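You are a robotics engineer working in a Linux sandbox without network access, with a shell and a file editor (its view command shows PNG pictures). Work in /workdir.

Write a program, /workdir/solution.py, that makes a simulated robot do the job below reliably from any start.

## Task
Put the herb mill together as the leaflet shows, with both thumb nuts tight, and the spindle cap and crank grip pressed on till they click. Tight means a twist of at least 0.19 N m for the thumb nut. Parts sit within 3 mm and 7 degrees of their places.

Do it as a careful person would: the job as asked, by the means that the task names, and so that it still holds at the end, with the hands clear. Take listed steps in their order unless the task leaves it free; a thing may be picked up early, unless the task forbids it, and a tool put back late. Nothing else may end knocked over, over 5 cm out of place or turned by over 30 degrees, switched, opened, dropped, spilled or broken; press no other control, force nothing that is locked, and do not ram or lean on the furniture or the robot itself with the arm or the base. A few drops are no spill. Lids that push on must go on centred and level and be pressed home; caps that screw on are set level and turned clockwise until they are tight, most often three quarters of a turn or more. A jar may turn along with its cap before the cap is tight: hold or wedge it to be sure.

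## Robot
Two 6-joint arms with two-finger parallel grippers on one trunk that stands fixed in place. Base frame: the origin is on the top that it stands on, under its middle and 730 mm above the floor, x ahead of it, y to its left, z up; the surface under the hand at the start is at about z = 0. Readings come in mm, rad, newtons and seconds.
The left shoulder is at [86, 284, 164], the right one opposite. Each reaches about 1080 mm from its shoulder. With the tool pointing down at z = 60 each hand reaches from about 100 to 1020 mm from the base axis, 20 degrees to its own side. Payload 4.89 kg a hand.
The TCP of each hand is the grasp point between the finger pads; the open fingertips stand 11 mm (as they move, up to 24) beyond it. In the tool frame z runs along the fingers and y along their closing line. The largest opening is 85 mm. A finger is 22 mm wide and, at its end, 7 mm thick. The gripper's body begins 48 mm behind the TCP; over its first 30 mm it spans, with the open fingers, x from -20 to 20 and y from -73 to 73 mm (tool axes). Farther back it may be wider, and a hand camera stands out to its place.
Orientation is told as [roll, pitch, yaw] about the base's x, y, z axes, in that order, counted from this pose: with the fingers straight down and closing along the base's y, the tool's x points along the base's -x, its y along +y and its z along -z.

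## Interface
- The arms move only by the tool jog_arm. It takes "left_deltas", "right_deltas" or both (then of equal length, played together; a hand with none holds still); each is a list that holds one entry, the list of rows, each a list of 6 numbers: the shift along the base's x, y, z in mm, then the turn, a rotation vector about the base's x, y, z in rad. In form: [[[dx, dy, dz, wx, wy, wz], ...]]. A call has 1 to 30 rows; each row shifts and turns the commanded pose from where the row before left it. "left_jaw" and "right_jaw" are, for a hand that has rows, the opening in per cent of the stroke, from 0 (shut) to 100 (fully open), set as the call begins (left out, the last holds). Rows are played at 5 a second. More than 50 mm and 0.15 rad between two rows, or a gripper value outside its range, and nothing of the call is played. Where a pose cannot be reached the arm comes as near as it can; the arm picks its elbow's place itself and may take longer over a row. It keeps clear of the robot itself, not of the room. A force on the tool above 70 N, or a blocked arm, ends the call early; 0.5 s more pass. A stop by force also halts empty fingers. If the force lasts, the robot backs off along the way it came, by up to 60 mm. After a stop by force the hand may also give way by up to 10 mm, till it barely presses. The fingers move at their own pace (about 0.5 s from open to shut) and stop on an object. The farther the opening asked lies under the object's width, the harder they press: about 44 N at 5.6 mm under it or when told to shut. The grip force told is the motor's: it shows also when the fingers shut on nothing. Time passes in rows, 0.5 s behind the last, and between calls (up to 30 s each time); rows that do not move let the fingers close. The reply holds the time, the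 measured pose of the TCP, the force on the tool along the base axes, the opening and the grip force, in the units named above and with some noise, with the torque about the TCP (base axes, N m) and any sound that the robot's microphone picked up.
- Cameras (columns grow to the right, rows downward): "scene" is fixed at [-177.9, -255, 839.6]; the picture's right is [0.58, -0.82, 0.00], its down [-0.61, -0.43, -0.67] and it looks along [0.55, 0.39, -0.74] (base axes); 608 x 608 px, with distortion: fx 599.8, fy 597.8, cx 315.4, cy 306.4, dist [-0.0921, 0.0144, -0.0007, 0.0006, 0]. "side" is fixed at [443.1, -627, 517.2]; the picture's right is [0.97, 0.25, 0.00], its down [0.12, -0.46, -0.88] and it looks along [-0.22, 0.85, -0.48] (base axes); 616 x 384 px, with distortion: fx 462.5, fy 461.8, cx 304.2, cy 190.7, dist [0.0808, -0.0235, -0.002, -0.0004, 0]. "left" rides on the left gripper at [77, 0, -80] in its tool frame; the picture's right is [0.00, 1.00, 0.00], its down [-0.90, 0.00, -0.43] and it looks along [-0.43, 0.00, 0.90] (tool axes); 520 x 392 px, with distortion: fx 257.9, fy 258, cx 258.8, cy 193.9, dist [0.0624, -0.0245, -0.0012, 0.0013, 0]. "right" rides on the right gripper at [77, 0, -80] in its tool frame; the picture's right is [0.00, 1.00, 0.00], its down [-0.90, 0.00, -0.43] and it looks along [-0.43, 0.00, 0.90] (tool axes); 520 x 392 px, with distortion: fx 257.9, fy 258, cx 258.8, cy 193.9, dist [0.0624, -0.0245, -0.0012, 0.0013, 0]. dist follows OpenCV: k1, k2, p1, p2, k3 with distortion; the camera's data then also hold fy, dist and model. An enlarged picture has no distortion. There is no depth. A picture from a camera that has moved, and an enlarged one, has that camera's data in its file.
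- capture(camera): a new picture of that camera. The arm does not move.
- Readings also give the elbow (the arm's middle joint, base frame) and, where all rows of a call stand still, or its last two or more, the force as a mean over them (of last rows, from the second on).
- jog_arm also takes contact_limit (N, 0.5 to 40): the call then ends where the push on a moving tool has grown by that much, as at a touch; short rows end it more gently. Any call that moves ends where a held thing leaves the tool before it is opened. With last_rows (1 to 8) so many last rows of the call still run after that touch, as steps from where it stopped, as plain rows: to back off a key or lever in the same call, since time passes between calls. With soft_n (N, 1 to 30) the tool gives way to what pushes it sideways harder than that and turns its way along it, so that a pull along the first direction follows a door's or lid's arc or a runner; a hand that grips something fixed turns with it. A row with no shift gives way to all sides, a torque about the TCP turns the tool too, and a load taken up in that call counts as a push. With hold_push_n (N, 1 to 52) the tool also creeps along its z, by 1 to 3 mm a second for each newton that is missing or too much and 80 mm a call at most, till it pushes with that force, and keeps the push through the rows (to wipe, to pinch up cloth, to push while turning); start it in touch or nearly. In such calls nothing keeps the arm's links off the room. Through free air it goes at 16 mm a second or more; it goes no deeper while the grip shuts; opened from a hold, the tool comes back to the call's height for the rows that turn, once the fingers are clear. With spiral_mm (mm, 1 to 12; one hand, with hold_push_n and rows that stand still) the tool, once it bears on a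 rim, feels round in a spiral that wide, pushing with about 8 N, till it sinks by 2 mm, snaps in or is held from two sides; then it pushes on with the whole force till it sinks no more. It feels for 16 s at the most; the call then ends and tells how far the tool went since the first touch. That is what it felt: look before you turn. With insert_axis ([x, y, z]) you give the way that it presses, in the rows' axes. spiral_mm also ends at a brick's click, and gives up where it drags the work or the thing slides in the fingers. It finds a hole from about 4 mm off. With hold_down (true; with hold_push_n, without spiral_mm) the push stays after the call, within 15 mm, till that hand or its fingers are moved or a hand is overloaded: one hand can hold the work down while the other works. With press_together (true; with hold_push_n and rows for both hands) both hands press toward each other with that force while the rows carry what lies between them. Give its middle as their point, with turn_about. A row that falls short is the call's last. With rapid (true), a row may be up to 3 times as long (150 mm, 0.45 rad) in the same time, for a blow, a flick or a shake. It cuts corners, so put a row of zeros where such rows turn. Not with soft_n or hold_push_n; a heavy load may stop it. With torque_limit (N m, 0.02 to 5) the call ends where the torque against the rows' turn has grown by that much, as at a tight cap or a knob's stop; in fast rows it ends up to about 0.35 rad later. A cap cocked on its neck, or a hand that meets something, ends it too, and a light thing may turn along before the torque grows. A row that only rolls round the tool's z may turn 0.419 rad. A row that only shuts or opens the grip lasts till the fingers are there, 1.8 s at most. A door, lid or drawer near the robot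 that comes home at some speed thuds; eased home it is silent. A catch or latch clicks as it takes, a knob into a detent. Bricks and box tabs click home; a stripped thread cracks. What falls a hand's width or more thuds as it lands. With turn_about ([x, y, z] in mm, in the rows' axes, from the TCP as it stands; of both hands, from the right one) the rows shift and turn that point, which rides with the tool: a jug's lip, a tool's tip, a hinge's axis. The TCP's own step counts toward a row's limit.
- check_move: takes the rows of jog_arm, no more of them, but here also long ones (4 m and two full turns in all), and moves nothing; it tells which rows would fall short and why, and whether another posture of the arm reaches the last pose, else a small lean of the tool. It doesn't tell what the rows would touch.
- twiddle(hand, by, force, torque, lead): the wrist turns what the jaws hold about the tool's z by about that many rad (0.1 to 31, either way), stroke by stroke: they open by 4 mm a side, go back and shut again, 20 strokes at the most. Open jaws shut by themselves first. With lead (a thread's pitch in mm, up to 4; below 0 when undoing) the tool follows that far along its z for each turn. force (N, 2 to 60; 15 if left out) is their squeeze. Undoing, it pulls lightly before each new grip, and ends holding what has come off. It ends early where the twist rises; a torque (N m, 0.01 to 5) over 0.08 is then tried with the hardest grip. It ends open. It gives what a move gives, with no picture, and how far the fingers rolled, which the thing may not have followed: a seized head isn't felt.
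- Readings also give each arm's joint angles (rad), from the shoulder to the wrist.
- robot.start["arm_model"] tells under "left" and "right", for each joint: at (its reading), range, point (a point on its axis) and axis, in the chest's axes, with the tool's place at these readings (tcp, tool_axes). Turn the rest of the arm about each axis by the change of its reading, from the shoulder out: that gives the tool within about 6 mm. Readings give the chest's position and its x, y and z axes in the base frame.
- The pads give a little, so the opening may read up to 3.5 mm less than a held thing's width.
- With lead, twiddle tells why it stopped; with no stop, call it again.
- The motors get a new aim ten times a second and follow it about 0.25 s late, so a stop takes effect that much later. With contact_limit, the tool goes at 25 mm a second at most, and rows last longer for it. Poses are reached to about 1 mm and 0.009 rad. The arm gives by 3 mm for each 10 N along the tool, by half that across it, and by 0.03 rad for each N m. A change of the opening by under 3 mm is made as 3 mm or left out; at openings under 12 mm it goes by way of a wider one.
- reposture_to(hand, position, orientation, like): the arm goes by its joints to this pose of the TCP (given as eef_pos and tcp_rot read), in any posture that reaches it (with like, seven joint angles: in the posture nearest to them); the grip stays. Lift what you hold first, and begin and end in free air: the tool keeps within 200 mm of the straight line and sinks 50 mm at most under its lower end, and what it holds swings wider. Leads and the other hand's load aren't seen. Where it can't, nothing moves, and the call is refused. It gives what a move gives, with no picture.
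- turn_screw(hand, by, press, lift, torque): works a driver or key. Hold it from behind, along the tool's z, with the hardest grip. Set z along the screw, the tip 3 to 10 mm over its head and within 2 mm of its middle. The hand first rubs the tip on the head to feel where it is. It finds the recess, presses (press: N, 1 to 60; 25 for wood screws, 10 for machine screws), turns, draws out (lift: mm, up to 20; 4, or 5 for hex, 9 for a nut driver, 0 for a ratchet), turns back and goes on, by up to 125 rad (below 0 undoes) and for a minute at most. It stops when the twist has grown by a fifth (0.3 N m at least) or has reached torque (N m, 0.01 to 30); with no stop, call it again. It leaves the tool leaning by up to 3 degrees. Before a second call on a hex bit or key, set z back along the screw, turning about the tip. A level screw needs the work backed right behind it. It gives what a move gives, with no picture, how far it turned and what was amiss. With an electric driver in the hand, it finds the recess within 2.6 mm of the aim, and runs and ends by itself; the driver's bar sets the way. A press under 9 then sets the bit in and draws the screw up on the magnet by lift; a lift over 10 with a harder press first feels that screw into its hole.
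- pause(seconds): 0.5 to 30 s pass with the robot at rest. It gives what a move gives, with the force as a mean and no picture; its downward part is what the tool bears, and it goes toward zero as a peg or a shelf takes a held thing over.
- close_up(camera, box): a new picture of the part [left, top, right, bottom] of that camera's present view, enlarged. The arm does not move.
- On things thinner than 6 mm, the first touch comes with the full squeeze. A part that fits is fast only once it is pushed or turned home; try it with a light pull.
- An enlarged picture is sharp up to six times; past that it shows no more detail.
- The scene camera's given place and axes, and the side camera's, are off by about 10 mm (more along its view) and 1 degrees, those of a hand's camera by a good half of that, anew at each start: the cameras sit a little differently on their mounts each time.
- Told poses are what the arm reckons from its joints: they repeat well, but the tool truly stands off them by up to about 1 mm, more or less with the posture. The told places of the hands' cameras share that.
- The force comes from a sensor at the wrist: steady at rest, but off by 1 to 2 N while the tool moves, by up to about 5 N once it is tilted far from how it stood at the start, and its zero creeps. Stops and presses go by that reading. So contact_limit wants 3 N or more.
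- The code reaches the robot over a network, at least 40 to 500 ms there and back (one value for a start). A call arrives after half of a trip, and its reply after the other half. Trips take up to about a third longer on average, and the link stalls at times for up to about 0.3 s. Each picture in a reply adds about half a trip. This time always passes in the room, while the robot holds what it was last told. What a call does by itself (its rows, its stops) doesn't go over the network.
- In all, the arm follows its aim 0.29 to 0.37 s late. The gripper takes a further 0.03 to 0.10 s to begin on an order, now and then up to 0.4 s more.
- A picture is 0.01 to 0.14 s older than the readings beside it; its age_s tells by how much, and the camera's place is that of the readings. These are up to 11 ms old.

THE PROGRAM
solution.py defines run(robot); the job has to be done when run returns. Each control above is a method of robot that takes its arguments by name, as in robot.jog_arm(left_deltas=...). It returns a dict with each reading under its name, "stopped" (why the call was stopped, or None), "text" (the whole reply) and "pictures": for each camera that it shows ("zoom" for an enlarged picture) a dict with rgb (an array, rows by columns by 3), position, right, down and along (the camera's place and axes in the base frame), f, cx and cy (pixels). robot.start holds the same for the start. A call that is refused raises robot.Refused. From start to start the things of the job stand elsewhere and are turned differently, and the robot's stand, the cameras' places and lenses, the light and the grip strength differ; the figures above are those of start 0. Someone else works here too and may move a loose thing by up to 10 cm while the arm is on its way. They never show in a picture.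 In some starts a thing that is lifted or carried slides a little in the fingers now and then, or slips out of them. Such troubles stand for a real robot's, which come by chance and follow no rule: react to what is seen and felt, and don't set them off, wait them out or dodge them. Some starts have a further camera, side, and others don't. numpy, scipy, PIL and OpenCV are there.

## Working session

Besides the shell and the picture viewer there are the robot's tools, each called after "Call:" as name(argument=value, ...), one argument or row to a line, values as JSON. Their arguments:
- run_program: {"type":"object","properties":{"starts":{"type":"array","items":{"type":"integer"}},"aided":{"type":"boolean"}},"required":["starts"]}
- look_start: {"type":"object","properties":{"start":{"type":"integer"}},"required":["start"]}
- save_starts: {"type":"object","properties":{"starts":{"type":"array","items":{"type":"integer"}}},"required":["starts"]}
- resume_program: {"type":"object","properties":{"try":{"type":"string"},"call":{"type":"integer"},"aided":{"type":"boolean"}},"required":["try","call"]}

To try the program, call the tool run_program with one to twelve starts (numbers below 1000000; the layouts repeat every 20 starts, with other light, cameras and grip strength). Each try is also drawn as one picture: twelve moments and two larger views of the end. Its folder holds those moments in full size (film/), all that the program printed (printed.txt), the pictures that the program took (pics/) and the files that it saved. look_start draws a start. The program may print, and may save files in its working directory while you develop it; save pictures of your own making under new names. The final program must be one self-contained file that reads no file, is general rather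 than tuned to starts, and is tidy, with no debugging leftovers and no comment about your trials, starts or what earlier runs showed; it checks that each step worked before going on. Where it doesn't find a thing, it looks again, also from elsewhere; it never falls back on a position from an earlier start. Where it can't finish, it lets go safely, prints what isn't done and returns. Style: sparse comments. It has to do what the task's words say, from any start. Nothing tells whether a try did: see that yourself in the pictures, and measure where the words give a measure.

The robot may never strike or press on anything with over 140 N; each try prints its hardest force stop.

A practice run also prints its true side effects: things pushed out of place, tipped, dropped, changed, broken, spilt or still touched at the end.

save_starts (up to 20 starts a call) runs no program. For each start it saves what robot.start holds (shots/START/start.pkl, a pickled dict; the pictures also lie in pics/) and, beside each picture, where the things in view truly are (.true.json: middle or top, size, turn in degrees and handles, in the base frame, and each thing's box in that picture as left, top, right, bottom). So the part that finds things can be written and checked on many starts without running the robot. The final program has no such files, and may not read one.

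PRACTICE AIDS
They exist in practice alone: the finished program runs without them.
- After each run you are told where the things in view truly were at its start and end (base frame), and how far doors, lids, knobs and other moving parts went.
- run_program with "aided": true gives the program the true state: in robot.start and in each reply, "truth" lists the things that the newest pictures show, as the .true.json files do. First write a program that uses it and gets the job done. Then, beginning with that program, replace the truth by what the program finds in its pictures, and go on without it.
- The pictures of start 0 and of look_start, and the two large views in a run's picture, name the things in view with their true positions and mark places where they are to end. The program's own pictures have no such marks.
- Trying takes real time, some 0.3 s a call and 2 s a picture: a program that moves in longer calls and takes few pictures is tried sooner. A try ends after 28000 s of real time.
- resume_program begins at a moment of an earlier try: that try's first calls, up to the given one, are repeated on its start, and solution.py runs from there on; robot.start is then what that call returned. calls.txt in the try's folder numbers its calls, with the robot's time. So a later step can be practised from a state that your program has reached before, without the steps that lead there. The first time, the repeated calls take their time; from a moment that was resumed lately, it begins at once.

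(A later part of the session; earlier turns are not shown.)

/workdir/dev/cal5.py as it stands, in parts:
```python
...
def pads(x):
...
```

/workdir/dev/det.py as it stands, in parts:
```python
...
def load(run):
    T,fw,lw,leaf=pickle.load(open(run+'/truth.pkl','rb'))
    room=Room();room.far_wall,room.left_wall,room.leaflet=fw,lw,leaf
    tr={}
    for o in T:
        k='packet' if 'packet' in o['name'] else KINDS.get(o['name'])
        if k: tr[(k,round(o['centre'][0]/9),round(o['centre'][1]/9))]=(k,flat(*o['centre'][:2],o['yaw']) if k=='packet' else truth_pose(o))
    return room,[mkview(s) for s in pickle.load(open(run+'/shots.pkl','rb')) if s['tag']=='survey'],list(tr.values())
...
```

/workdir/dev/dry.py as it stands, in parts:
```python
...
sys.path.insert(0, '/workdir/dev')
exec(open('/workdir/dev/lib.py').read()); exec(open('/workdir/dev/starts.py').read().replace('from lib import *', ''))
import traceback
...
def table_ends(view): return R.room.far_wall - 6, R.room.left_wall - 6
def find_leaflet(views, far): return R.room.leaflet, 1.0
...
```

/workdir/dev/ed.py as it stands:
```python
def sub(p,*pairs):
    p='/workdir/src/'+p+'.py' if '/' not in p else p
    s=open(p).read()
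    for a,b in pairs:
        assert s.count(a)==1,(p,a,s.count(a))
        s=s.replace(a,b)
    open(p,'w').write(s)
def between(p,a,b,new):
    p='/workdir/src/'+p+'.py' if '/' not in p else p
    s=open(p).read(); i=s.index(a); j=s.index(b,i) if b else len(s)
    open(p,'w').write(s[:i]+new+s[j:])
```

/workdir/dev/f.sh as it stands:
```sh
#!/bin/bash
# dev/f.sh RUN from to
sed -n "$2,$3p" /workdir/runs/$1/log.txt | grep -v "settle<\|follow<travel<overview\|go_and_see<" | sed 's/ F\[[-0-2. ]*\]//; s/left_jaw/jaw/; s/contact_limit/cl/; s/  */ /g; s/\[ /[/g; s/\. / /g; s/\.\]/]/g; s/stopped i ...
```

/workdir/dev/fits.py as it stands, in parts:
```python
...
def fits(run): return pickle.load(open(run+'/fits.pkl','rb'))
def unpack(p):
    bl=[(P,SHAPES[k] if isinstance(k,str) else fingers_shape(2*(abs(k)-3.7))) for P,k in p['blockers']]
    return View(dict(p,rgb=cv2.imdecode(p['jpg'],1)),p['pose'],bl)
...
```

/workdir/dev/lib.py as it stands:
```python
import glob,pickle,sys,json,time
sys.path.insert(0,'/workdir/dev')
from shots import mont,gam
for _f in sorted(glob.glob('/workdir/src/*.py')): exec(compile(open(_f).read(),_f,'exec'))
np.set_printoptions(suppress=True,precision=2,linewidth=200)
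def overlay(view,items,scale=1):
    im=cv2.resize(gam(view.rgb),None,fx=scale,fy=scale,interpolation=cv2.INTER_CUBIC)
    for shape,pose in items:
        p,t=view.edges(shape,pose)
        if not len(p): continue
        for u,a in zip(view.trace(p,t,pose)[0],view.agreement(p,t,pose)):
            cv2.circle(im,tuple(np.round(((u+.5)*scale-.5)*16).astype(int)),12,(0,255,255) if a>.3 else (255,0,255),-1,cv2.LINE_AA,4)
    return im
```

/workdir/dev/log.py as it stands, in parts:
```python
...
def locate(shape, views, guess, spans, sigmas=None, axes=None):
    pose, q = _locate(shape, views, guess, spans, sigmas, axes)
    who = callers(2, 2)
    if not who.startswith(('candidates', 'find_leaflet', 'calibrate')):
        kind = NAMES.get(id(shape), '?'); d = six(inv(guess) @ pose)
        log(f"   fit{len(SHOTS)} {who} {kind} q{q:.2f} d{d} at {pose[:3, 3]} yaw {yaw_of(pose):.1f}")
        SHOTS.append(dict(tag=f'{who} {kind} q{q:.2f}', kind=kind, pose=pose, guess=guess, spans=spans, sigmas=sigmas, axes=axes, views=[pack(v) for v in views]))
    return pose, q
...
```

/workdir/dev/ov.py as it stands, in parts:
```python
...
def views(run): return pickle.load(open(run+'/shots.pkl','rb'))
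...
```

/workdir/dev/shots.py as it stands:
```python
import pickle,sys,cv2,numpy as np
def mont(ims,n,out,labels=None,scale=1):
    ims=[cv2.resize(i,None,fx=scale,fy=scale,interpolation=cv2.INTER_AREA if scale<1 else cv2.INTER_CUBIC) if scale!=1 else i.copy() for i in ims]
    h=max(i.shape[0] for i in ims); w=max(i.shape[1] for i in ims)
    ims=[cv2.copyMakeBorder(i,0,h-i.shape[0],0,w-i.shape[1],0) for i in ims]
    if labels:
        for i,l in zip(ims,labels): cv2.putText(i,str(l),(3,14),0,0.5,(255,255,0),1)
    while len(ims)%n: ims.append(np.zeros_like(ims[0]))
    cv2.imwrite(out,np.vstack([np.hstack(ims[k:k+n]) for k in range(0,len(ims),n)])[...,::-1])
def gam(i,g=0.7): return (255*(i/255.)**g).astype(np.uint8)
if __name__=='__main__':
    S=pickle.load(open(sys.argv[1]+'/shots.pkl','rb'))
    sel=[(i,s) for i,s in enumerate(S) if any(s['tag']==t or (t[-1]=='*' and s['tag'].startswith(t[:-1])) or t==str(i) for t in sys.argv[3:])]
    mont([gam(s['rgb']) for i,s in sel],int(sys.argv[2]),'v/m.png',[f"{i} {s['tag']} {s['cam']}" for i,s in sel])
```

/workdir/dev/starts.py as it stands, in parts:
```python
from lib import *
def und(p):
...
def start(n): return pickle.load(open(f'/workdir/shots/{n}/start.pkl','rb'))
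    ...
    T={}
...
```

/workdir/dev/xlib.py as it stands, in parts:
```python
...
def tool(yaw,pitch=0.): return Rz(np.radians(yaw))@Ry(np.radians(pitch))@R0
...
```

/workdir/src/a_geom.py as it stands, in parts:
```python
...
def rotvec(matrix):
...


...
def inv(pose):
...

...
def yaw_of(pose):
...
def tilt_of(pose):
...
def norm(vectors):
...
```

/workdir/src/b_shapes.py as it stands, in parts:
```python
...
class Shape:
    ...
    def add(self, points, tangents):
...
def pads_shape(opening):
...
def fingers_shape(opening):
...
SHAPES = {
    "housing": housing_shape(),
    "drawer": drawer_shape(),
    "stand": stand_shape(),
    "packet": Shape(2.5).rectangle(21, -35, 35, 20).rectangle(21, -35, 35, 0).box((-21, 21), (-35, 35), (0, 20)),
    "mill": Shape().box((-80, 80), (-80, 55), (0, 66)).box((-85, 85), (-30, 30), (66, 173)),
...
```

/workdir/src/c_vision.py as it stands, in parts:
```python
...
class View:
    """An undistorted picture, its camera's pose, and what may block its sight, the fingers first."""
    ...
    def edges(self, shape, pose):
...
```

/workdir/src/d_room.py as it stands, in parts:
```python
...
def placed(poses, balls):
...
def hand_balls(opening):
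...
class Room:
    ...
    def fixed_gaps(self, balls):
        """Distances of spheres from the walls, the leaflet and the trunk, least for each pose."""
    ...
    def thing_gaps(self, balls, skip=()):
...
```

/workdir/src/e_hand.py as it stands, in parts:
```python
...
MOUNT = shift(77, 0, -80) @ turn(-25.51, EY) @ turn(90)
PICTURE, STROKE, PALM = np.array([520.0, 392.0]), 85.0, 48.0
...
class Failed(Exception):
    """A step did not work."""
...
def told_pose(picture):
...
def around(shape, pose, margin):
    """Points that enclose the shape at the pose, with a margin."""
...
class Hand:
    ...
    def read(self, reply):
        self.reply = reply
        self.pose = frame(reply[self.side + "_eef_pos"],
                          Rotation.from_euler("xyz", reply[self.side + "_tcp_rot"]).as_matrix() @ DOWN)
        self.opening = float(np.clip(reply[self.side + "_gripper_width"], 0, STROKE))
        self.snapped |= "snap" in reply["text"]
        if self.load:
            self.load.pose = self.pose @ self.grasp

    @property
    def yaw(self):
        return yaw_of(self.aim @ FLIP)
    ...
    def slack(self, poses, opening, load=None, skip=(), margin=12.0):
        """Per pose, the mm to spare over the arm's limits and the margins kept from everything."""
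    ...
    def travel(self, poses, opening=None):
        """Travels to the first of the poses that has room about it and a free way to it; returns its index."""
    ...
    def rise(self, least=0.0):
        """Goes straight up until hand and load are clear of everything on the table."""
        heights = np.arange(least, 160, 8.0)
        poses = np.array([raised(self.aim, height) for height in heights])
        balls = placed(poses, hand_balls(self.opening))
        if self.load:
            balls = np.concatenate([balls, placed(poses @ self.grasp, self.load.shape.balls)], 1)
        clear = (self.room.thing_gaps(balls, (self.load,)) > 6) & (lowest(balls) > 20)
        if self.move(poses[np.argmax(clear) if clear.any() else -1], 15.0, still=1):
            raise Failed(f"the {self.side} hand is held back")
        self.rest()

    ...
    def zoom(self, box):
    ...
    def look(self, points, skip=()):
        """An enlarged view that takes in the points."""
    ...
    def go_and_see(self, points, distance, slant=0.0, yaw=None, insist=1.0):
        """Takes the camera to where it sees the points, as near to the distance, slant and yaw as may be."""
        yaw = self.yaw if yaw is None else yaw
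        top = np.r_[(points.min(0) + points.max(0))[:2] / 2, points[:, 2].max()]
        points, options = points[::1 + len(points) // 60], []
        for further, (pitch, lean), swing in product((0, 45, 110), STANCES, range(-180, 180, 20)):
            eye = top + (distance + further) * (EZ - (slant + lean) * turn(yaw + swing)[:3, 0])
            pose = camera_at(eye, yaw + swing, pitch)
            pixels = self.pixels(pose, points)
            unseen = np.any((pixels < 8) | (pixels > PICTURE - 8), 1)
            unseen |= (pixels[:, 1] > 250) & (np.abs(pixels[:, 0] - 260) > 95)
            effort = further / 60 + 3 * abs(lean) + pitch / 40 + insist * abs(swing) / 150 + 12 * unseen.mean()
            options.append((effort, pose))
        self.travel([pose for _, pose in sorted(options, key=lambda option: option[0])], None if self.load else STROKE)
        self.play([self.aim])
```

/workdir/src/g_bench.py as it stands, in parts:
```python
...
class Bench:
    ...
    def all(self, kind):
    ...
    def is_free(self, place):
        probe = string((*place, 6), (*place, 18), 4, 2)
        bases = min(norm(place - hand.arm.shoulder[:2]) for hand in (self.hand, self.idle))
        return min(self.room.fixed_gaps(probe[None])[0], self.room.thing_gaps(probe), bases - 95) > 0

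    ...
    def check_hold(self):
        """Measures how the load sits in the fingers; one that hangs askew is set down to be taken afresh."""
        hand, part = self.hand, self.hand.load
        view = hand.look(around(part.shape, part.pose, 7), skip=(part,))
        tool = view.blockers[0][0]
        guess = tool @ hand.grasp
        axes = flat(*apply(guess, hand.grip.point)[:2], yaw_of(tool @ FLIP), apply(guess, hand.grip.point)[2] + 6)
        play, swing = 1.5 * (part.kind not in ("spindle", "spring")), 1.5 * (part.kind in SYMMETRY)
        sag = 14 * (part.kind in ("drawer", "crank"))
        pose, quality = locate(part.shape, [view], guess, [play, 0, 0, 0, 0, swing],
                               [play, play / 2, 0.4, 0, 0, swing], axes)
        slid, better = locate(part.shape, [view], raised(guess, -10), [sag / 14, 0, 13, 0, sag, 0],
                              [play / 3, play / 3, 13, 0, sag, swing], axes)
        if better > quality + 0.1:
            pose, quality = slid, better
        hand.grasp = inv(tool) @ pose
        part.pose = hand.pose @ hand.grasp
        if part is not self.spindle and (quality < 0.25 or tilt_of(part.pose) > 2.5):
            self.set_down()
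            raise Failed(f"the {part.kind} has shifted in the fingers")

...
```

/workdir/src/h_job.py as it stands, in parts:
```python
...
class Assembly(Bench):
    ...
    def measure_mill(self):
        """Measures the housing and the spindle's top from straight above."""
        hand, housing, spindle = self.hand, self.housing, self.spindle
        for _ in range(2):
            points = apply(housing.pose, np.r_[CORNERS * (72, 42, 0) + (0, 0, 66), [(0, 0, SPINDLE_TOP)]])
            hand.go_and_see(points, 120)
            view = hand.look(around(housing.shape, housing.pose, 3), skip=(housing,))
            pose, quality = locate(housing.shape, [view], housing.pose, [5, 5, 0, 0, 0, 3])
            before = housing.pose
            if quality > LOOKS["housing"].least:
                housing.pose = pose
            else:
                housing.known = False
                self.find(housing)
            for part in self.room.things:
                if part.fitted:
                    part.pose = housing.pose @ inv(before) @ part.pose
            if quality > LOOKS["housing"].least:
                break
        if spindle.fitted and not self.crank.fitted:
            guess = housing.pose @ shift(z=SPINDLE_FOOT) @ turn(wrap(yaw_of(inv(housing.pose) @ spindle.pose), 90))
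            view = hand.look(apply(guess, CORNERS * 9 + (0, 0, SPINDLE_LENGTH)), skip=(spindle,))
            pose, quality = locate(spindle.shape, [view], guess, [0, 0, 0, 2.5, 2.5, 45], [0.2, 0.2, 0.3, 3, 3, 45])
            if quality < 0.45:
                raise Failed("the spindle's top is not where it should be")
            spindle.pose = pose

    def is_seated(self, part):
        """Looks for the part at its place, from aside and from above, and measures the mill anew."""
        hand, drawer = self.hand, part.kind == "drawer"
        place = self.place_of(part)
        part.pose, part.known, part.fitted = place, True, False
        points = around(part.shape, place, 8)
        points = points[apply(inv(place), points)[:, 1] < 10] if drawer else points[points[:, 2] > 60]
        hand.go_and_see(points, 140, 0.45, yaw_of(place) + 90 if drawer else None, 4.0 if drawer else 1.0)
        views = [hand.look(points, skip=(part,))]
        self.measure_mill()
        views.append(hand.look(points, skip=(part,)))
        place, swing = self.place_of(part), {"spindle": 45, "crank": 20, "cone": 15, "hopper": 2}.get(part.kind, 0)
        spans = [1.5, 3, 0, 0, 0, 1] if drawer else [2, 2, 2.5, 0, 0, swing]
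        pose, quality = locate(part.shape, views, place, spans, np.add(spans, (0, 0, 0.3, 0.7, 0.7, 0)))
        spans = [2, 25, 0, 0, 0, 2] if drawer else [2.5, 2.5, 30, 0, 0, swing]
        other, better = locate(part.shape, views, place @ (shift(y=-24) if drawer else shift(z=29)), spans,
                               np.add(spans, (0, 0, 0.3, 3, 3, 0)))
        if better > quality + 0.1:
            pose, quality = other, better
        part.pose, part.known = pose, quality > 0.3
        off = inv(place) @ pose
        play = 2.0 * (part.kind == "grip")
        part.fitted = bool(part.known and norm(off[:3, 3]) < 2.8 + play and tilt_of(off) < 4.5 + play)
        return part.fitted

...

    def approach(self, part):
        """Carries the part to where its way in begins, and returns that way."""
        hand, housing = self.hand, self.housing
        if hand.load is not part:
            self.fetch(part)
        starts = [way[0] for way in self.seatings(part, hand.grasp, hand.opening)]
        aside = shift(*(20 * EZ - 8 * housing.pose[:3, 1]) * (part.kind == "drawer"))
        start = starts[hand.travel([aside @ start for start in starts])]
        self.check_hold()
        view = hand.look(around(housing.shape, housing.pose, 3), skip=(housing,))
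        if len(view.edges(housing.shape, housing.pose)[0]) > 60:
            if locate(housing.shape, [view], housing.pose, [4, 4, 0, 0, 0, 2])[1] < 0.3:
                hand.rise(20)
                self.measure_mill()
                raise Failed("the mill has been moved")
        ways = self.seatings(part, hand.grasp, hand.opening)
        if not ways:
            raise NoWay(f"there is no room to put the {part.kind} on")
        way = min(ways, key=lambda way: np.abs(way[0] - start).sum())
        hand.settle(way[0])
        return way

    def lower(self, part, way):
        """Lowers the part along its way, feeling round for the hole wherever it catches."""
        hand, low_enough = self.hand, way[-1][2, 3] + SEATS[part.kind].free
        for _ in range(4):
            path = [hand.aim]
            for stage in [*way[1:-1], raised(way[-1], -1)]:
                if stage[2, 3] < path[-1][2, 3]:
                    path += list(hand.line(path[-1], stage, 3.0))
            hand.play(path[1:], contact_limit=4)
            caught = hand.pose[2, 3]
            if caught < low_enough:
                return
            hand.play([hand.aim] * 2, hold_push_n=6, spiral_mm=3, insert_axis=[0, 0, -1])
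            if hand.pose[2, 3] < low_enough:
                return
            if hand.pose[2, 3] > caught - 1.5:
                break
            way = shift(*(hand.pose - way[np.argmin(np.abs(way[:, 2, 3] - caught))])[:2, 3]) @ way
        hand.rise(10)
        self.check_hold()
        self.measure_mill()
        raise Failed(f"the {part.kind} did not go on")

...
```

View /workdir/v/m.png

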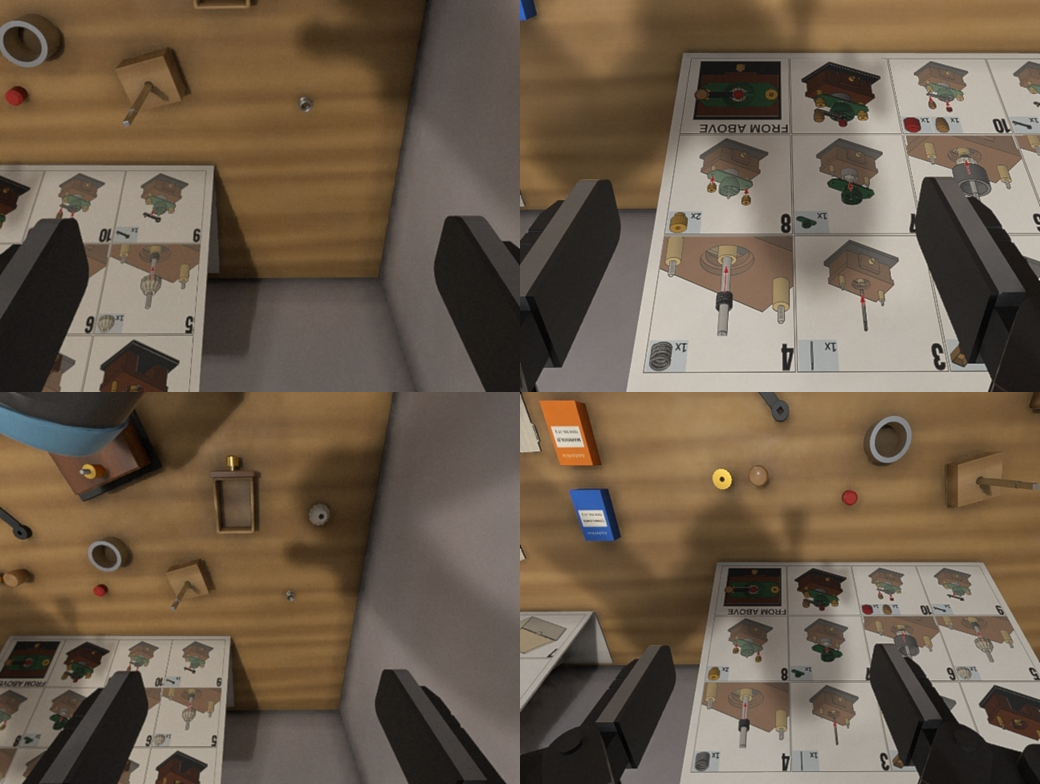

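```bash
cd /workdir && cat > dev/room38.py <<'EOF'
exec(open('/workdir/dev/lib.py').read())
def pic(d,n):
    j=json.load(open(f'{d}/{n}.json')); j['rgb']=cv2.imread(f'{d}/{n}.png')[...,::-1].copy(); return j
for d in sys.argv[1:]:
    d=f'/workdir/runs/{d}/pics'; out=[]; views=[]
    for a,b in (('002_zoom','005_zoom'),('004_zoom','006_zoom')):
        p=pic(d,a); pads,q=locate(pads_shape(85.2),[View(p,MOUNT)],np.eye(4),[12,12,12,0,0,0],[12,12,12,2,2,2]); out.append(round(q,2))
        p=pic(d,b); tool=told_pose(p)@inv(MOUNT); views.append(View(p,tool@inv(pads)@MOUNT,[(tool,fingers_shape(85))]))
    far,left=table_ends(views[0]); L,q=find_leaflet(views,far)
    print(d.split('/')[-2],out,far,left,L[:2,3].round(),round(yaw_of(L),1),round(q,2),flush=True)
EOF
python3 dev/room38.py $(ls runs | grep "^03[01]_")
cat runs/03[01]_*/log.txt | grep "approach<.* housing" | sed 's/.*housing q\([0-9.]*\) d\[\([^]]*\)\].*/\1 \2/' | python3 -c "
import sys,numpy as np
a=np.array([[float(x) for x in l.split()] for l in sys.stdin]);d=np.hypot(a[:,1],a[:,2])
print(len(a),np.percentile(a[:,0],[0,1,2,5,25,50]),np.percentile(d,[50,90,95,98,99,100]));i=np.argsort(-d)[:8];print(np.c_[a[i,0],d[i],a[i,6]].round(2));i=np.argsort(a[:,0])[:8];print(np.c_[a[i,0],d[i],a[i,6]].round(2))"
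```

```text
030_start1 [0.92, 0.96] 746.0 543.0 [528.  85.] -2.4 0.68
030_start10 [0.93, 0.9] 746.0 544.0 [534.  45.] 1.1 0.63
030_start2 [0.94, 0.95] 744.0 541.0 [531.  99.] 0.0 0.8
171 [0.37  0.687 0.694 0.73  0.81  0.85 ] [0.36055513 0.89442719 1.02468346 1.258448   1.73332311 6.36553219]
[[ 0.37  6.37 -1.6 ]
 [ 0.73  1.81 -0.1 ]
 [ 0.77  1.7   0.7 ]
 [ 0.72  1.27 -0.  ]
 [ 0.84  1.24 -0.3 ]
 [ 0.69  1.13  0.2 ]
 [ 0.9   1.12  0.2 ]
 [ 0.74  1.08 -0.  ]]
[[ 0.37  6.37 -1.6 ]
 [ 0.68  0.32  0.1 ]
 [ 0.69  0.5   0.  ]
 [ 0.69  1.13  0.2 ]
 [ 0.7   0.63  0.  ]
 [ 0.72  1.27 -0.  ]
 [ 0.73  1.81 -0.1 ]
 [ 0.73  1.   -0.6 ]]Traceback (most recent call last):
  File "/workdir/dev/room38.py", line 8, in <module>
    p=pic(d,b); tool=told_pose(p)@inv(MOUNT); views.append(View(p,tool@inv(pads)@MOUNT,[(tool,fingers_shape(85))]))
  File "/workdir/dev/room38.py", line 3, in pic
    j=json.load(open(f'{d}/{n}.json')); j['rgb']=cv2.imread(f'{d}/{n}.png')[...,::-1].copy(); return j
                ~~~~^^^^^^^^^^^^^^^^^
FileNotFoundError: [Errno 2] No such file or directory: '/workdir/runs/030_start23/pics/006_zoom.json'
```

```bash
cd /workdir && ls runs/030_start23/pics | head -24 | tr '\n' ' '; head -12 runs/030_start23/calls.txt | cut -c1-100; sed -i 's/^for d in sys.argv\[1:\]:/for d in sys.argv[1:]:\n    if not all(__import__("os").path.exists(f"\/workdir\/runs\/{d}\/pics\/00{k}_zoom.json") for k in (2,4,5,6)): continue/' dev/room38.py;  python3 dev/room38.py $(ls runs | grep "^031_")
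```

```text
000_left.json 000_left.png 000_right.json 000_right.png 000_scene.json 000_scene.png 000_side.json 000_side.png 002_zoom.json 002_zoom.png 004_zoom.json 004_zoom.png 005_zoom.json 005_zoom.png 007_zoom.json 007_zoom.png 015_zoom.json 015_zoom.png 016_zoom.json 016_zoom.png 017_zoom.json 017_zoom.png 018_zoom.json 018_zoom.png 1 1.6 s jog_arm
2 2.1 s close_up
3 4.0 s jog_arm
4 4.4 s close_up
5 5.2 s close_up
6 6.0 s close_up
7 7.3 s check_move
8 11.5 s jog_arm
9 12.1 s check_move
10 16.5 s jog_arm
11 17.9 s jog_arm
12 18.4 s close_up
031_start11 [0.9, 0.95] 745.0 544.0 [515.  97.] 1.2 0.73
031_start12 [0.93, 0.96] 748.0 543.0 [539.  77.] 0.6 0.77
031_start14 [0.95, 0.95] 746.0 543.0 [532. 100.] -0.1 0.77
031_start17 [0.92, 0.97] 698.0 592.0 [476. 153.] 1.2 0.66
031_start19 [0.92, 0.95] 744.0 644.0 [537. 236.] 0.4 0.8
031_start21 [0.91, 0.97] 744.0 543.0 [527.  84.] -2.1 0.76
031_start22 [0.94, 0.96] 746.0 541.0 [532. 100.] 0.1 0.75
031_start29 [0.94, 0.92] 745.0 542.0 [537. 121.] -0.3 0.71
031_start35 [0.95, 0.96] 746.0 541.0 [535. -35.] -0.9 0.68
031_start38 [0.55, 0.92] 761.0 651.0 [536. 203.] -1.1 0.6
031_start56 [0.96, 0.96] 746.0 593.0 [530.  47.] 1.7 0.73
```

```bash
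cd /workdir && cat > /tmp/t.py <<'EOF'
exec(open('/workdir/dev/room38.py').read().split('for d in')[0])
p=pic('/workdir/runs/031_start38/pics','002_zoom'); v=View(p,MOUNT); S=pads_shape(85.2); ims=[]
print(p['f'],p['cx'],p['cy'],v.grain)
for spans in ([12,12,12,0,0,0],[18,18,18,0,0,0],[14,14,14,3,0,0],[14,14,14,0,0,3],[14,14,14,2,2,2]):
    t=time.time();pads,q=locate(S,[v],np.eye(4),spans,[12,12,12,2,2,2]); print(spans,q,pads[:3,3],np.degrees(rotvec(pads)),time.time()-t)
    ims.append(overlay(v,[(S,pads)],1.2))
cv2.imwrite('/workdir/v/m.png',np.hstack([ims[0],ims[-1]])[...,::-1])
EOF
python3 /tmp/t.py
```

```text
403.1 258.8 88.1 2.2839996576309205
[12, 12, 12, 0, 0, 0] 0.5505852945472345 [  1.92   0.57 -10.88] [ 0.52 -0.35 -0.12] 0.1571941375732422
[18, 18, 18, 0, 0, 0] 0.5705148493486321 [  1.95   0.62 -12.74] [ 0.46 -0.28 -0.07] 0.11465716361999512
[14, 14, 14, 3, 0, 0] 0.5667509950170239 [  1.9    0.68 -11.81] [ 0.21 -0.43 -0.06] 0.2525615692138672
[14, 14, 14, 0, 0, 3] 0.5745271793835964 [  1.94   0.61 -12.74] [ 0.45 -0.27 -0.1 ] 0.2332160472869873
[14, 14, 14, 2, 2, 2] 0.46945632516698804 [-8.83 -5.53 -9.79] [0.01 0.26 3.7 ] 0.2229013442993164
```

View /workdir/v/m.png

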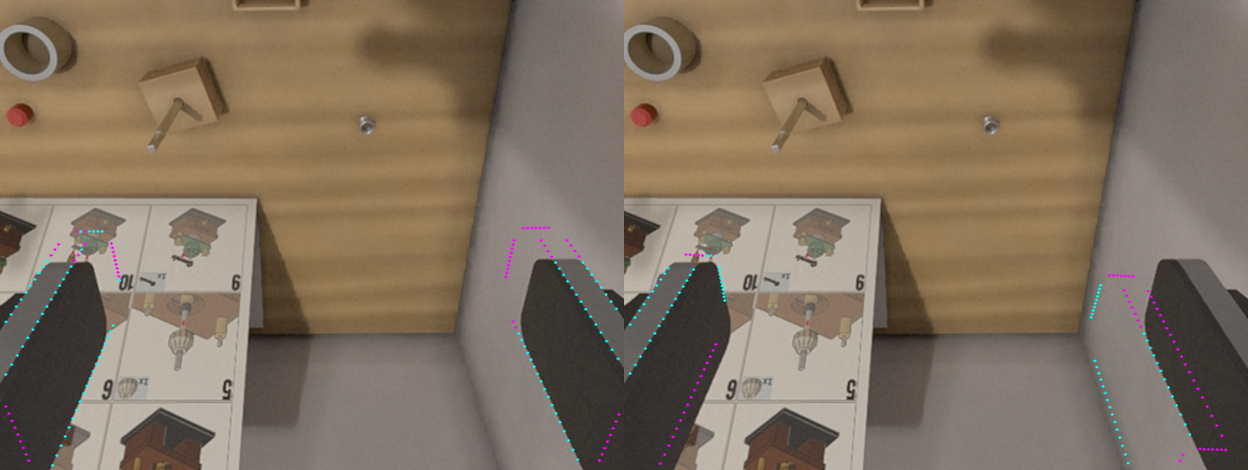

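```bash
cd /workdir && cat > /tmp/t.py <<'EOF'
exec(open('/workdir/dev/room38.py').read().split('for d in')[0])
import os
S=pads_shape(85.2); A=[]
for d in sorted(glob.glob('/workdir/runs/03[01]_*')):
  for a,b in (('002_zoom','005_zoom'),('004_zoom','006_zoom')):
    if not all(os.path.exists(f'{d}/pics/{x}.json') for x in (a,b)): continue
    v=View(pic(d+'/pics',b),MOUNT)
    pads,q=locate(S,[v],np.eye(4),[18,18,18,0,0,0],[12,12,12,2,2,2])
    v=View(pic(d+'/pics',a),MOUNT)
    p2,q2=locate(S,[v],pads,[2,2,2,0,0,0],[12,12,12,2,2,2])
    A.append(np.r_[p2[:3,3],np.degrees(rotvec(p2)),q,q2,norm((p2-pads)[:3,3])])
    if '38' in d or q2<0.85: print(d[-11:],a,A[-1])
A=np.array(A);print(len(A),A.std(0),A.min(0),A.max(0),sep='\n')
EOF
python3 /tmp/t.py
```

```text
031_start38 002_zoom [  1.96   0.69 -19.76   0.42  -0.55  -0.07   0.96   0.96   0.08]
031_start38 004_zoom [-0.92 -3.2  -2.05  0.36  0.02 -0.24  0.91  0.92  0.04]
38
[4.41 3.12 6.72 0.31 0.34 0.33 0.02 0.02 0.02]
[ -9.81  -7.52 -19.76  -0.68  -0.7   -0.39   0.87   0.9    0.03]
[11.76  8.69 13.05  0.7   0.82  0.9   0.96  0.97  0.11]
```

```bash
cd /workdir && python3 - <<'EOF'
import sys; sys.path.insert(0,'/workdir/dev')
from ed import *
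between('e_hand','        picture = self.zoom((90, 190, 430, 392))','        self.mount = inv(pads)','''        pads = np.eye(4)
        for box, span in (((0, 0, *PICTURE), 28), ((70, 170, 450, 392), 2)):
            picture = self.zoom(box)
            pads, quality = locate(pads_shape(85.2), [View(picture, MOUNT)], pads, [span, span, span, 0, 0, 0],
                                   [12, 12, 12, 2, 2, 2])
''')
EOF
cat > /tmp/t.py <<'EOF'
exec(open('/workdir/dev/room38.py').read().split('for d in')[0])
exec(open('/workdir/dev/starts.py').read().replace('from lib import *',''))
import os
S=pads_shape(85.2); A=[]
P=[pic(d+'/pics',b) for d in sorted(glob.glob('/workdir/runs/03[01]_*')) for b in ('005_zoom','006_zoom') if os.path.exists(f'{d}/pics/{b}.json')]
P+=[und(start(n)['pictures'][c]) for n in range(20) for c in ('left','right')]
for p in P:
    pads,q=locate(S,[View(p,MOUNT)],np.eye(4),[28,28,28,0,0,0],[12,12,12,2,2,2])
    A.append(np.r_[pads[:3,3],np.degrees(rotvec(pads)),q])
    if q<0.85: print(len(A),A[-1])
A=np.array(A);print(len(A),A.std(0),A.min(0),A.max(0),sep='\n')
EOF
python3 /tmp/t.py; for r in 53 14 35; do echo "--- $r"; grep -n "   -> False\|!!" runs/031_start$r/log.txt | head; done
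```

```text
57 [ 4.06  3.75 -0.08 -0.17 -0.12  0.1   0.85]
78
[4.18 3.22 6.83 0.32 0.32 0.31 0.03]
[ -9.84  -7.54 -19.85  -0.7   -0.69  -0.36   0.85]
[11.73  8.64 12.97  0.68  0.79  0.87  0.97]
--- 53
--- 14
616:!! slip_on: the crank has shifted in the fingers
--- 35
609:   -> False
639:   -> False
```

```bash
cd /workdir && dev/f.sh 031_start35 575 672 170 | grep -v "TRUTH \(housing\|drawer\|spring\|ring\|cone\|nut\|hopper\)"; echo; dev/f.sh 031_start14 596 618 170;  grep -n "==\|   ->" runs/031_start53/log.txt | head -22 | tr '\n' ';'
```

```text
 fit121 take<lift crank q0.85 d[-0 0.3 0 0 0 0 ] at [153.9 -49.7 0 ] yaw 57.6
#483 t926 take<lift<fetch l [154.4 -50.3 26.4] [-0 -0 58] w37.9 g0 cl=7 
#487 t932 set_opening<take<lift l [154.4 -50.3 25.4] [-0 -0 58] w22.0 g42 jaw=0 
#488 t934 rise<lift<fetch l [154.3 -49.9 65.4] [-0 -0 58] w22.0 g42 
 TRUTH crank [172.0, -21.0, 49.0] yaw 58.0 tilt 0 z [40.0, 59.0]
 fit122 check_hold<lift crank q0.80 d[0.3 0.1 -0.2 0 -0 0.3] at [154.4 -49 39.7] yaw 57.9
 fit123 check_hold<lift crank q0.79 d[0.3 0.1 9.3 0 -0.5 0.3] at [154.3 -49 39.2] yaw 57.9
#491 t941 follow<travel<approach l [381.3 5.6 199.3] [0 0 -165] w22.0 g41 
 TRUTH crank [348.0, -4.0, 182.0] yaw -164.0 tilt 3 z [170.0, 193.0]
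#492 t943 follow<travel<approach l [389.1 7.9 189 ] [0 0 -173] w22.0 g42 
 TRUTH crank [355.0, 3.0, 171.0] yaw -172.0 tilt 3 z [159.0, 183.0]
 fit124 check_hold<approach crank q0.67 d[-0.2 -0 -0.3 -0 0 0.4] at [388.7 8.3 162.6] yaw -172.3
 fit125 check_hold<approach crank q0.75 d[-0.5 -0 9.8 0 2.6 0.3] at [389 8.3 162.7] yaw -172.3
 fit126 approach<slip_on housing q0.87 d[-0.8 -0.1 0 0 0 0.1] at [389.7 8.3 0 ] yaw -175.1
#498 t951 lower<slip_on<fit l [389.1 7.6 161.4] [-0 -0 -176] w22.0 g42 cl=4 
 TRUTH spindle [389.0, 7.0, 103.0] yaw -85.0 tilt 0 z [48.0, 157.0]
 TRUTH crank [355.0, 5.0, 144.0] yaw -175.0 tilt 3 z [132.0, 156.0]
#499 t953 set_opening<let_go<slip_on l [389 7.7 161.4] [0 0 -176] w33.6 g0 jaw=40 
#500 t954 rise<slip_on<fit l [389.2 7.9 191.6] [0 0 -176] w33.6 g0 
== is_seated crank
#502 t956 follow<travel<go_and_see l [340.4 5.9 223.1] [0 0 -176] w85.3 g0 jaw=100 
#506 t960 follow<travel<go_and_see l [344 5.1 175.9] [0 20 -176] w85.3 g0 jaw=100 
 fit127 measure_mill<is_seated housing q0.86 d[-0.3 -0.1 0 0 0 0 ] at [389.3 8.3 0 ] yaw -175.2
 fit128 measure_mill<is_seated spindle q0.97 d[-0 -0 -0 0 0.6 -2 ] at [389.3 8.3 48 ] yaw -174.6
 fit129 is_seated<fit crank q0.74 d[-0.1 0.1 -2.8 0.3 0.6 0.4] at [388.3 8.1 133.4] yaw -174.8
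 fit130 is_seated<fit crank q0.69 d[-0.2 -0.5 -28.9 -1.1 1.2 0.8] at [388.3 8.8 136.3] yaw -174.5
 -> False
== slip_on crank
#512 t968 follow<travel<go_and_see l [322.2 -63.6 242.6] [-0 -0 -115] w85.3 g0 jaw=100 
 fit131 inspect<see crank q0.75 d[-0.8 -0.4 0 -0 0 0.3] at [389 8.6 133.4] yaw -174.5
#516 t973 follow<take<lift l [388.7 8.7 187.5] [1 1 -174] w37.2 g0 jaw=44.1 
 fit132 take<lift crank q0.70 d[2.1 0.3 0 -0 0 -0.1] at [387 8.2 133.4] yaw -174.6
#518 t975 take<lift<fetch l [388.7 8.7 159.4] [1 1 -174] w37.2 g0 cl=7 
#519 t976 set_opening<take<lift l [388.7 8.6 159.4] [0 1 -175] w22.0 g42 jaw=0 
#520 t978 rise<lift<fetch l [388.6 8.5 199.2] [0 1 -175] w22.0 g42 
 TRUTH crank [354.0, 5.0, 184.0] yaw -174.0 tilt 3 z [172.0, 196.0]
 fit133 check_hold<lift crank q0.65 d[2.2 0.1 0.5 -0 0 0 ] at [386.6 8.6 173.3] yaw -174.5
 fit134 check_hold<lift crank q0.68 d[-0.4 -0 13.2 -0 2.6 0.2] at [388.9 9 176 ] yaw -174.4
#523 t981 follow<travel<approach l [390.8 8.6 188.1] [0 0 -174] w22.0 g42 
 TRUTH crank [356.0, 5.0, 173.0] yaw -174.0 tilt 3 z [161.0, 184.0]
 fit135 check_hold<approach crank q0.69 d[0.1 -0 0.3 -0 -0 0 ] at [388.3 9 162.5] yaw -174.5
 fit136 check_hold<approach crank q0.75 d[-1 0 11.1 0 1.9 0 ] at [389.3 9.1 163.3] yaw -174.5
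 fit137 approach<slip_on housing q0.87 d[-0.3 -0 0 0 0 0 ] at [389.6 8.4 0 ] yaw -175.2
#526 t986 lower<slip_on<fit l [390.9 8.5 160.1] [-0 0 -176] w22.0 g42 cl=4 
#527 t987 set_opening<let_go<slip_on l [390.9 8.5 160.2] [-0 0 -175] w34.4 g0 jaw=40 
#528 t988 rise<slip_on<fit l [390.7 8.6 190.4] [-0 0 -175] w34.4 g0 
== is_seated crank
#530 t990 follow<travel<go_and_see l [340.1 5.9 223.4] [0 -0 -175] w85.3 g0 jaw=100 
#534 t994 follow<travel<go_and_see l [344.9 5.1 175.2] [0 20 -175] w85.3 g0 jaw=100 
 fit138 measure_mill<is_seated housing q0.85 d[0.1 0.1 0 0 0 0 ] at [389.1 8.3 0 ] yaw -175.2
 fit139 measure_mill<is_seated spindle q0.98 d[-0 -0 -0 0.3 0.7 -1 ] at [389.1 8.3 48 ] yaw -175.5
 fit140 is_seated<fit crank q0.75 d[0.2 -0.3 -3.3 -0.7 0.8 -0.1] at [387.7 8.9 132.9] yaw -175.3
 fit141 is_seated<fit crank q0.70 d[-0.7 -0.1 -27.6 -0.7 2.6 -0.2] at [388.6 8.8 137.6] yaw -175.4
 -> False
== slip_on crank
#540 t1001 follow<travel<go_and_see l [320.5 -62.3 241.2] [-0 0 -116] w85.3 g0 jaw=100 
 fit142 inspect<see crank q0.74 d[-1.2 -0.3 0 -0 -0 -0 ] at [388.9 9.3 132.9] yaw -175.3
#544 t1006 follow<take<lift l [388.6 9.2 186.2] [-1 1 -175] w37.9 g0 jaw=44.1 
 fit143 take<lift crank q0.66 d[3 0.2 0 0 0 0.1] at [385.9 8.8 132.8] yaw -175.2
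#546 t1009 take<lift<fetch l [388.6 8.8 158.2] [-1 1 -175] w37.9 g0 cl=7 
#550 t1014 set_opening<take<lift l [388.7 8.8 158 ] [-1 1 -175] w22.0 g42 jaw=0 
#551 t1016 rise<lift<fetch l [388.6 9 198.2] [-1 1 -175] w22.0 g42 
 fit144 check_hold<lift crank q0.69 d[2.3 0.1 0.7 -0 -0 0.2] at [386.2 9.4 173.5] yaw -175.2
 fit145 check_hold<lift crank q0.69 d[-0.8 -0.2 13.9 0 3 0.4] at [389.1 9.7 176.7] yaw -175.0
#554 t1019 follow<travel<approach l [390.8 9.2 186.9] [0 -0 -176] w22.0 g42 
 fit146 check_hold<approach crank q0.70 d[-0.3 -0 0.4 -0 -0 0 ] at [388.2 9.2 162.5] yaw -175.6
 fit147 check_hold<approach crank q0.77 d[-1.1 -0 11.2 0 2.3 0.1] at [389 9.3 163.3] yaw -175.6
 fit148 approach<slip_on housing q0.88 d[-0.6 0 0 0 0 0.1] at [389.7 8.3 0 ] yaw -175.1
#560 t1027 lower<slip_on<fit l [389.7 8.2 158.6] [0 -0 -175] w22.0 g42 cl=4 
#561 t1028 set_opening<let_go<slip_on l [389.7 8.2 158.7] [0 -0 -175] w34.4 g0 jaw=40 
#562 t1030 rise<slip_on<fit l [389.6 8.2 188.9] [0 -0 -175] w34.4 g0 
== is_seated crank
#564 t1032 follow<travel<go_and_see l [339.6 6.4 222.2] [0 0 -176] w85.3 g0 jaw=100 
#568 t1036 follow<travel<go_and_see l [344.2 4.3 175.5] [-0 20 -175] w85.3 g0 jaw=100 
 fit149 measure_mill<is_seated housing q0.85 d[0.1 0 0 0 0 -0 ] at [389.1 8.2 0 ] yaw -175.2
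 fit150 measure_mill<is_seated spindle q0.97 d[-0 -0 -0 0.2 0.7 -0.6] at [389.1 8.2 48 ] yaw -176.1
 fit151 is_seated<fit crank q0.72 d[-0.3 -0.4 -2.7 -1.1 0.8 0 ] at [388 8.9 133.5] yaw -175.2
 fit152 is_seated<fit crank q0.70 d[-0.4 -0.4 -31 -1.5 1.5 0 ] at [388.1 9 134.2] yaw -175.2

#503 t927 set_opening<take<lift l [139.4 -30.9 26.7] [0 0 132] w22.0 g35 jaw=0 
#504 t929 rise<lift<fetch l [139.1 -31.5 66.8] [0 0 132] w22.0 g35 
 TRUTH crank [116.0, -6.0, 50.0] yaw 132.0 tilt 0 z [40.0, 59.0]
 fit126 check_hold<lift crank q0.86 d[-0.1 0.1 -0 -0 -0 0.6] at [138.9 -31 40.3] yaw 132.3
 fit127 check_hold<lift crank q0.86 d[0.2 0.1 9.8 -0 -0 0.6] at [138.7 -30.8 40.1] yaw 132.3
#507 t936 follow<travel<approach l [332.5 83.3 200 ] [1 0 -6] w22.0 g35 
 TRUTH crank [366.0, 81.0, 181.0] yaw -5.0 tilt 4 z [168.0, 193.0]
#508 t939 follow<travel<approach l [366.6 103.9 188.6] [0 0 34] w22.0 g35 
 TRUTH crank [395.0, 123.0, 169.0] yaw 34.0 tilt 4 z [157.0, 182.0]
 fit128 check_hold<approach crank q0.68 d[0.2 -0 -0.1 -0 -0 0.6] at [366.4 104.5 161.9] yaw 34.3
 fit129 check_hold<approach crank q0.80 d[-0.9 -0 10.9 0 4.4 0.6] at [365.5 103.9 163 ] yaw 34.3
== set_down 
#511 t944 follow<travel<set_down l [290.6 230.6 50.3] [1 -4 89] w22.0 g35 
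 TRUTH crank [291.0, 266.0, 33.0] yaw 90.0 tilt 0 z [24.0, 43.0]
#512 t947 set_down<check_hold<approach l [292 230.6 26.5] [1 -4 89] w22.0 g34 cl=4  TOUCH
 TRUTH crank [292.0, 266.0, 10.0] yaw 90.0 tilt 0 z [0.0, 19.0]
#513 t948 set_opening<let_go<set_down l [292 230.6 26.5] [1 -4 89] w33.7 g0 jaw=40 
#514 t950 rise<set_down<check_hold l [291.7 230.5 56.5] [1 -4 89] w33.7 g0 
!! slip_on: the crank has shifted in the fingers
#515 t951 rise<back_off<fit l [291.7 230.5 56.4] [1 -4 89] w33.7 g0 
== slip_on crank
18:== survey ;50:== clear_site ;57:== choose_site ;58:   -> [-143.4   90.7    0.     0.     0.    -0. ];62:== bring_out ring;71:== set_down ;81:== bring_out drawer;93:== set_down ;103:== bring_out cone;112:== set_down ;122:== bring_out spring;131:== set_down ;138:== slide_housing ;155:== clear_site ;162:== choose_site ;163:   -> [-15.3   7.3   0.    0.    0.    0. ];164:== slide_housing ;179:== clear_site ;186:== choose_site ;187:   -> [0. 0. 0. 0. 0. 0.];188:== slide_in drawer;220:== is_seated drawer;
```

```bash
cd /workdir && python3 - <<'EOF'
import sys; sys.path.insert(0,'/workdir/dev')
from ed import *
sub('e_hand',('''            effort = further / 60 + 3 * abs(lean) + pitch / 40 + insist * abs(swing) / 150 + 12 * unseen.mean()
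            options.append((effort, pose))
        self.travel([pose for _, pose in sorted(options, key=lambda option: option[0])], None if self.load else STROKE)
''','''            efforts.append(further / 60 + 3 * abs(lean) + pitch / 40 + insist * abs(swing) / 150 + 12 * unseen.mean())
            poses.append(pose)
        room = self.slack(poses, self.opening if self.load else STROKE, self.carried, margin=0)
        self.travel(np.array(poses)[np.argsort(efforts - np.minimum(room, 16) / 3)], None if self.load else STROKE)
'''),('points, options = points[::1 + len(points) // 60], []','points, poses, efforts = points[::1 + len(points) // 60], [], []'),
('''        balls = placed(poses, hand_balls(self.opening))
        if self.load:
            balls = np.concatenate([balls, placed(poses @ self.grasp, self.load.shape.balls)], 1)
''','''        if self.load:
            balls = placed(poses, np.r_[hand_balls(self.opening), placed(self.grasp, self.load.shape.balls)])
        else:
            balls = placed(poses, np.concatenate([hand_balls(width) for width in np.linspace(0, STROKE, 5)]))
'''))
sub('g_bench',('''        return min(self.room.fixed_gaps(probe[None])[0], self.room.thing_gaps(probe), bases - 95) > 0''',
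'''        fitted = [thing for thing in self.things if thing.fitted]
        return min(self.room.fixed_gaps(probe[None])[0], self.room.thing_gaps(probe, fitted), bases - 95) > 0'''),
('(quality < 0.25 or tilt_of(part.pose) > 2.5)','(quality < 0.25 or tilt_of(part.pose) > (7 if part is self.crank else 2.5))'))
sub('h_job',('''        view = hand.look(around(housing.shape, housing.pose, 3), skip=(housing,))
        if len(view.edges(housing.shape, housing.pose)[0]) > 60:
            if locate(housing.shape, [view], housing.pose, [4, 4, 0, 0, 0, 2])[1] < 0.3:
                hand.rise(20)
                self.measure_mill()
                raise Failed("the mill has been moved")
        ways =''','''        self.check_mill()
        ways ='''),
('''    def approach(self, part):
        """Carries the part to where its way in begins, and returns that way."""
        hand, housing = self.hand, self.housing
''','''    def check_mill(self):
        """Makes sure, from where the hand is, that the housing still stands where it was measured."""
        hand, housing = self.hand, self.housing
        view = hand.look(around(housing.shape, housing.pose, 3), skip=(housing,))
        if len(view.edges(housing.shape, housing.pose)[0]) > 60:
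            pose, quality = locate(housing.shape, [view], housing.pose, [4, 4, 0, 0, 0, 2])
            if quality < 0.5 or norm((pose - housing.pose)[:2, 3]) > 2.5:
                hand.rise(20)
                self.measure_mill()
                raise Failed("the mill has been moved")

    def approach(self, part):
        """Carries the part to where its way in begins, and returns that way."""
        hand, housing = self.hand, self.housing
'''),
('''            hand.play([hand.aim] * 2, hold_push_n=6, spiral_mm=3''','''            self.check_mill()
            hand.play([hand.aim] * 2, hold_push_n=6, spiral_mm=3'''),
('''        spans = [1.5, 3, 0, 0, 0, 1] if drawer else [2, 2, 2.5, 0, 0, swing]
''','''        spans = [1.5, 3, 0, 0, 0, 1] if drawer else [2, 2, 2.5, 0, 5 * (part is self.crank), swing]
'''),
('''        play = 2.0 * (part.kind == "grip")
''','''        off[2, 3] = max(off[2, 3], off[2, 3] / 2)
        play = 2.0 * (part.kind in ("crank", "grip"))
'''))
EOF
grep -n "play" src/h_job.py | grep -v "hand.play"; cat runs/03[01]_*/log.txt | grep -A3 "is_seated<fit crank" | grep "is_seated<fit crank" | awk 'NR%2==1' | cut -c1-90 | head -24
```

```text
239:        play = 2.0 * (part.kind in ("crank", "grip"))
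240:        part.fitted = bool(part.known and norm(off[:3, 3]) < 2.8 + play and tilt_of(off) < 4.5 + play)
   fit133 is_seated<fit crank q0.75 d[-0.2  0.1 -0.8 -0.8  0.1  0.3] at [347.8 101.2 135.4
   fit138 is_seated<fit crank q0.68 d[ 0.4 -0.2  0.1  0.2  0.1  0.2] at [302.1 109.6 136. 
   fit155 is_seated<fit crank q0.71 d[ 0.3  0.3  1.9 -0.4  0.3  3.1] at [325.   63.8 136.3
   fit132 is_seated<fit crank q0.74 d[-0.3 -0.  -2.  -0.6  0.4  0.9] at [390.9  97.1 134.2
   fit127 is_seated<fit crank q0.71 d[-0.3 -0.1 -0.5 -0.2  0.8  0.1] at [350.5  83.5 135.7
   fit127 is_seated<fit crank q0.77 d[ 0.1 -0.2 -1.1 -0.8  1.2 -0.2] at [411.5  31.8 135.1
   fit133 is_seated<fit crank q0.76 d[ 0.  -0.4 -2.3 -0.7  0.2 -0.1] at [344.2  87.9 133.9
   fit139 is_seated<fit crank q0.79 d[-0.4 -0.  -1.9 -0.   0.4 -0.4] at [365.7 104.3 134.3
   fit132 is_seated<fit crank q0.76 d[-0.2 -0.1 -2.  -0.7  0.8  0.3] at [327.6 168.9 134.2
   fit125 is_seated<fit crank q0.79 d[-0.4 -0.  -1.5 -0.5  0.3  0.4] at [249.  200.7 134.7
   fit147 is_seated<fit crank q0.71 d[-0.   0.2 -2.2 -0.2  0.8  4. ] at [408.9  91.4 134. 
   fit149 is_seated<fit crank q0.64 d[ 0.1 -0.1 -0.7  0.2  0.5 -0.3] at [300.7 105.8 135.5
   fit134 is_seated<fit crank q0.80 d[ 0.3 -0.1  0.3  0.9  0.8 -0.2] at [405.9  62.3 136.5
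   fit129 is_seated<fit crank q0.74 d[-0.1  0.1 -2.8  0.3  0.6  0.4] at [388.3   8.1 133.4
   fit140 is_seated<fit crank q0.75 d[ 0.2 -0.3 -3.3 -0.7  0.8 -0.1] at [387.7   8.9 132.9
   fit151 is_seated<fit crank q0.72 d[-0.3 -0.4 -2.7 -1.1  0.8  0. ] at [388.    8.9 133.5
   fit143 is_seated<fit crank q0.80 d[ 0.4  0.1 -0.2  0.   0.8 -0.3] at [261.3  -7.1 136. 
   fit125 is_seated<fit crank q0.80 d[ 0.4 -0.5 -1.  -0.7  1.3  0.2] at [398.4 159.4 135.2
```

```bash
cd /workdir && cat dev/fits.py | head -30; cat > /tmp/t.py <<'EOF'
exec(open('/workdir/dev/fits.py').read().split('if __name__')[0])
EOF
```

```text
"""python3 dev/fits.py RUN ncols scale idx... : fitted outlines of logged fits"""
from lib import *
def fits(run): return pickle.load(open(run+'/fits.pkl','rb'))
def unpack(p):
    bl=[(P,SHAPES[k] if isinstance(k,str) else fingers_shape(2*(abs(k)-3.7))) for P,k in p['blockers']]
    return View(dict(p,rgb=cv2.imdecode(p['jpg'],1)),p['pose'],bl)
if __name__=='__main__':
    S=fits(sys.argv[1]);ims=[];lab=[]
    for a in sys.argv[4:]:
        raw=a.endswith('r');s=S[int(a.rstrip('r'))]
        for p in s['views']: ims.append(overlay(unpack(p),[] if raw else [(SHAPES[s['kind']],s['pose'])]));lab.append(a+' '+s['tag'])
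    mont(ims,int(sys.argv[2]),'/workdir/v/m.png',lab,float(sys.argv[3]))
```

```bash
cd /workdir && cat > /tmp/t.py <<'EOF'
import sys; sys.path.insert(0,'/workdir/dev')
from fits import *
for r in sorted(glob.glob('/workdir/runs/03[01]_*')):
    S=[s for s in fits(r) if s['tag'].startswith('is_seated') and s['kind']=='crank'][::2]
    for s in S:
        V=[unpack(p) for p in s['views']]; spans=[2,2,2.5,0,5,20]
        pose,q=locate(SHAPES['crank'],V,s['guess'],spans,np.add(spans,(0,0,.3,.7,.7,0)))
        off=inv(s['guess'])@pose; print(r[-11:],round(q,2),off[:3,3],np.degrees(rotvec(off)))
EOF
python3 /tmp/t.py
```

```text
030_start10 0.75 [ 0.08  0.08 -0.02] [-1.08  1.58  0.23]
/030_start2 0.66 [ 0.36 -0.14  0.03] [0.11 0.43 0.18]
030_start23 0.73 [-0.14  0.33  1.86] [-0.53  3.71  3.1 ]
/030_start5 0.76 [-0.72  0.32  0.95] [-0.66  3.76  0.61]
/030_start7 0.71 [-0.76 -0.08  0.59] [-0.31  2.59  0.07]
/030_start8 0.76 [-0.05 -0.19 -1.  ] [-0.85  1.9  -0.27]
031_start12 0.75 [-0.54 -0.06  0.26] [-0.63  2.65 -0.37]
031_start14 0.77 [-0.68  0.01 -0.94] [-0.07  1.43 -0.39]
031_start17 0.75 [-0.66 -0.17  0.05] [-0.61  3.16  0.29]
031_start19 0.76 [-0.41 -0.3  -0.93] [-0.25  2.11  0.52]
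031_start21 0.67 [-0.72 -0.09  0.5 ] [0.22 3.18 4.31]
031_start22 0.63 [-0.06 -0.23 -0.43] [ 0.09  1.05 -0.34]
031_start29 0.81 [-0.41  0.03 -0.35] [ 1.11  2.45 -0.27]
031_start35 0.74 [-0.73 -0.43  0.31] [-0.72  3.99  0.73]
031_start35 0.73 [-0.93 -0.15  0.57] [-0.89  4.34 -0.18]
031_start35 0.71 [-0.58 -0.44 -0.2 ] [-0.78  4.17  0.14]
031_start53 0.78 [-0.39  0.47 -0.78] [ 0.33  2.29 -0.68]
031_start56 0.78 [ 0.09 -0.56 -1.13] [-0.54  1.91  0.36]
```

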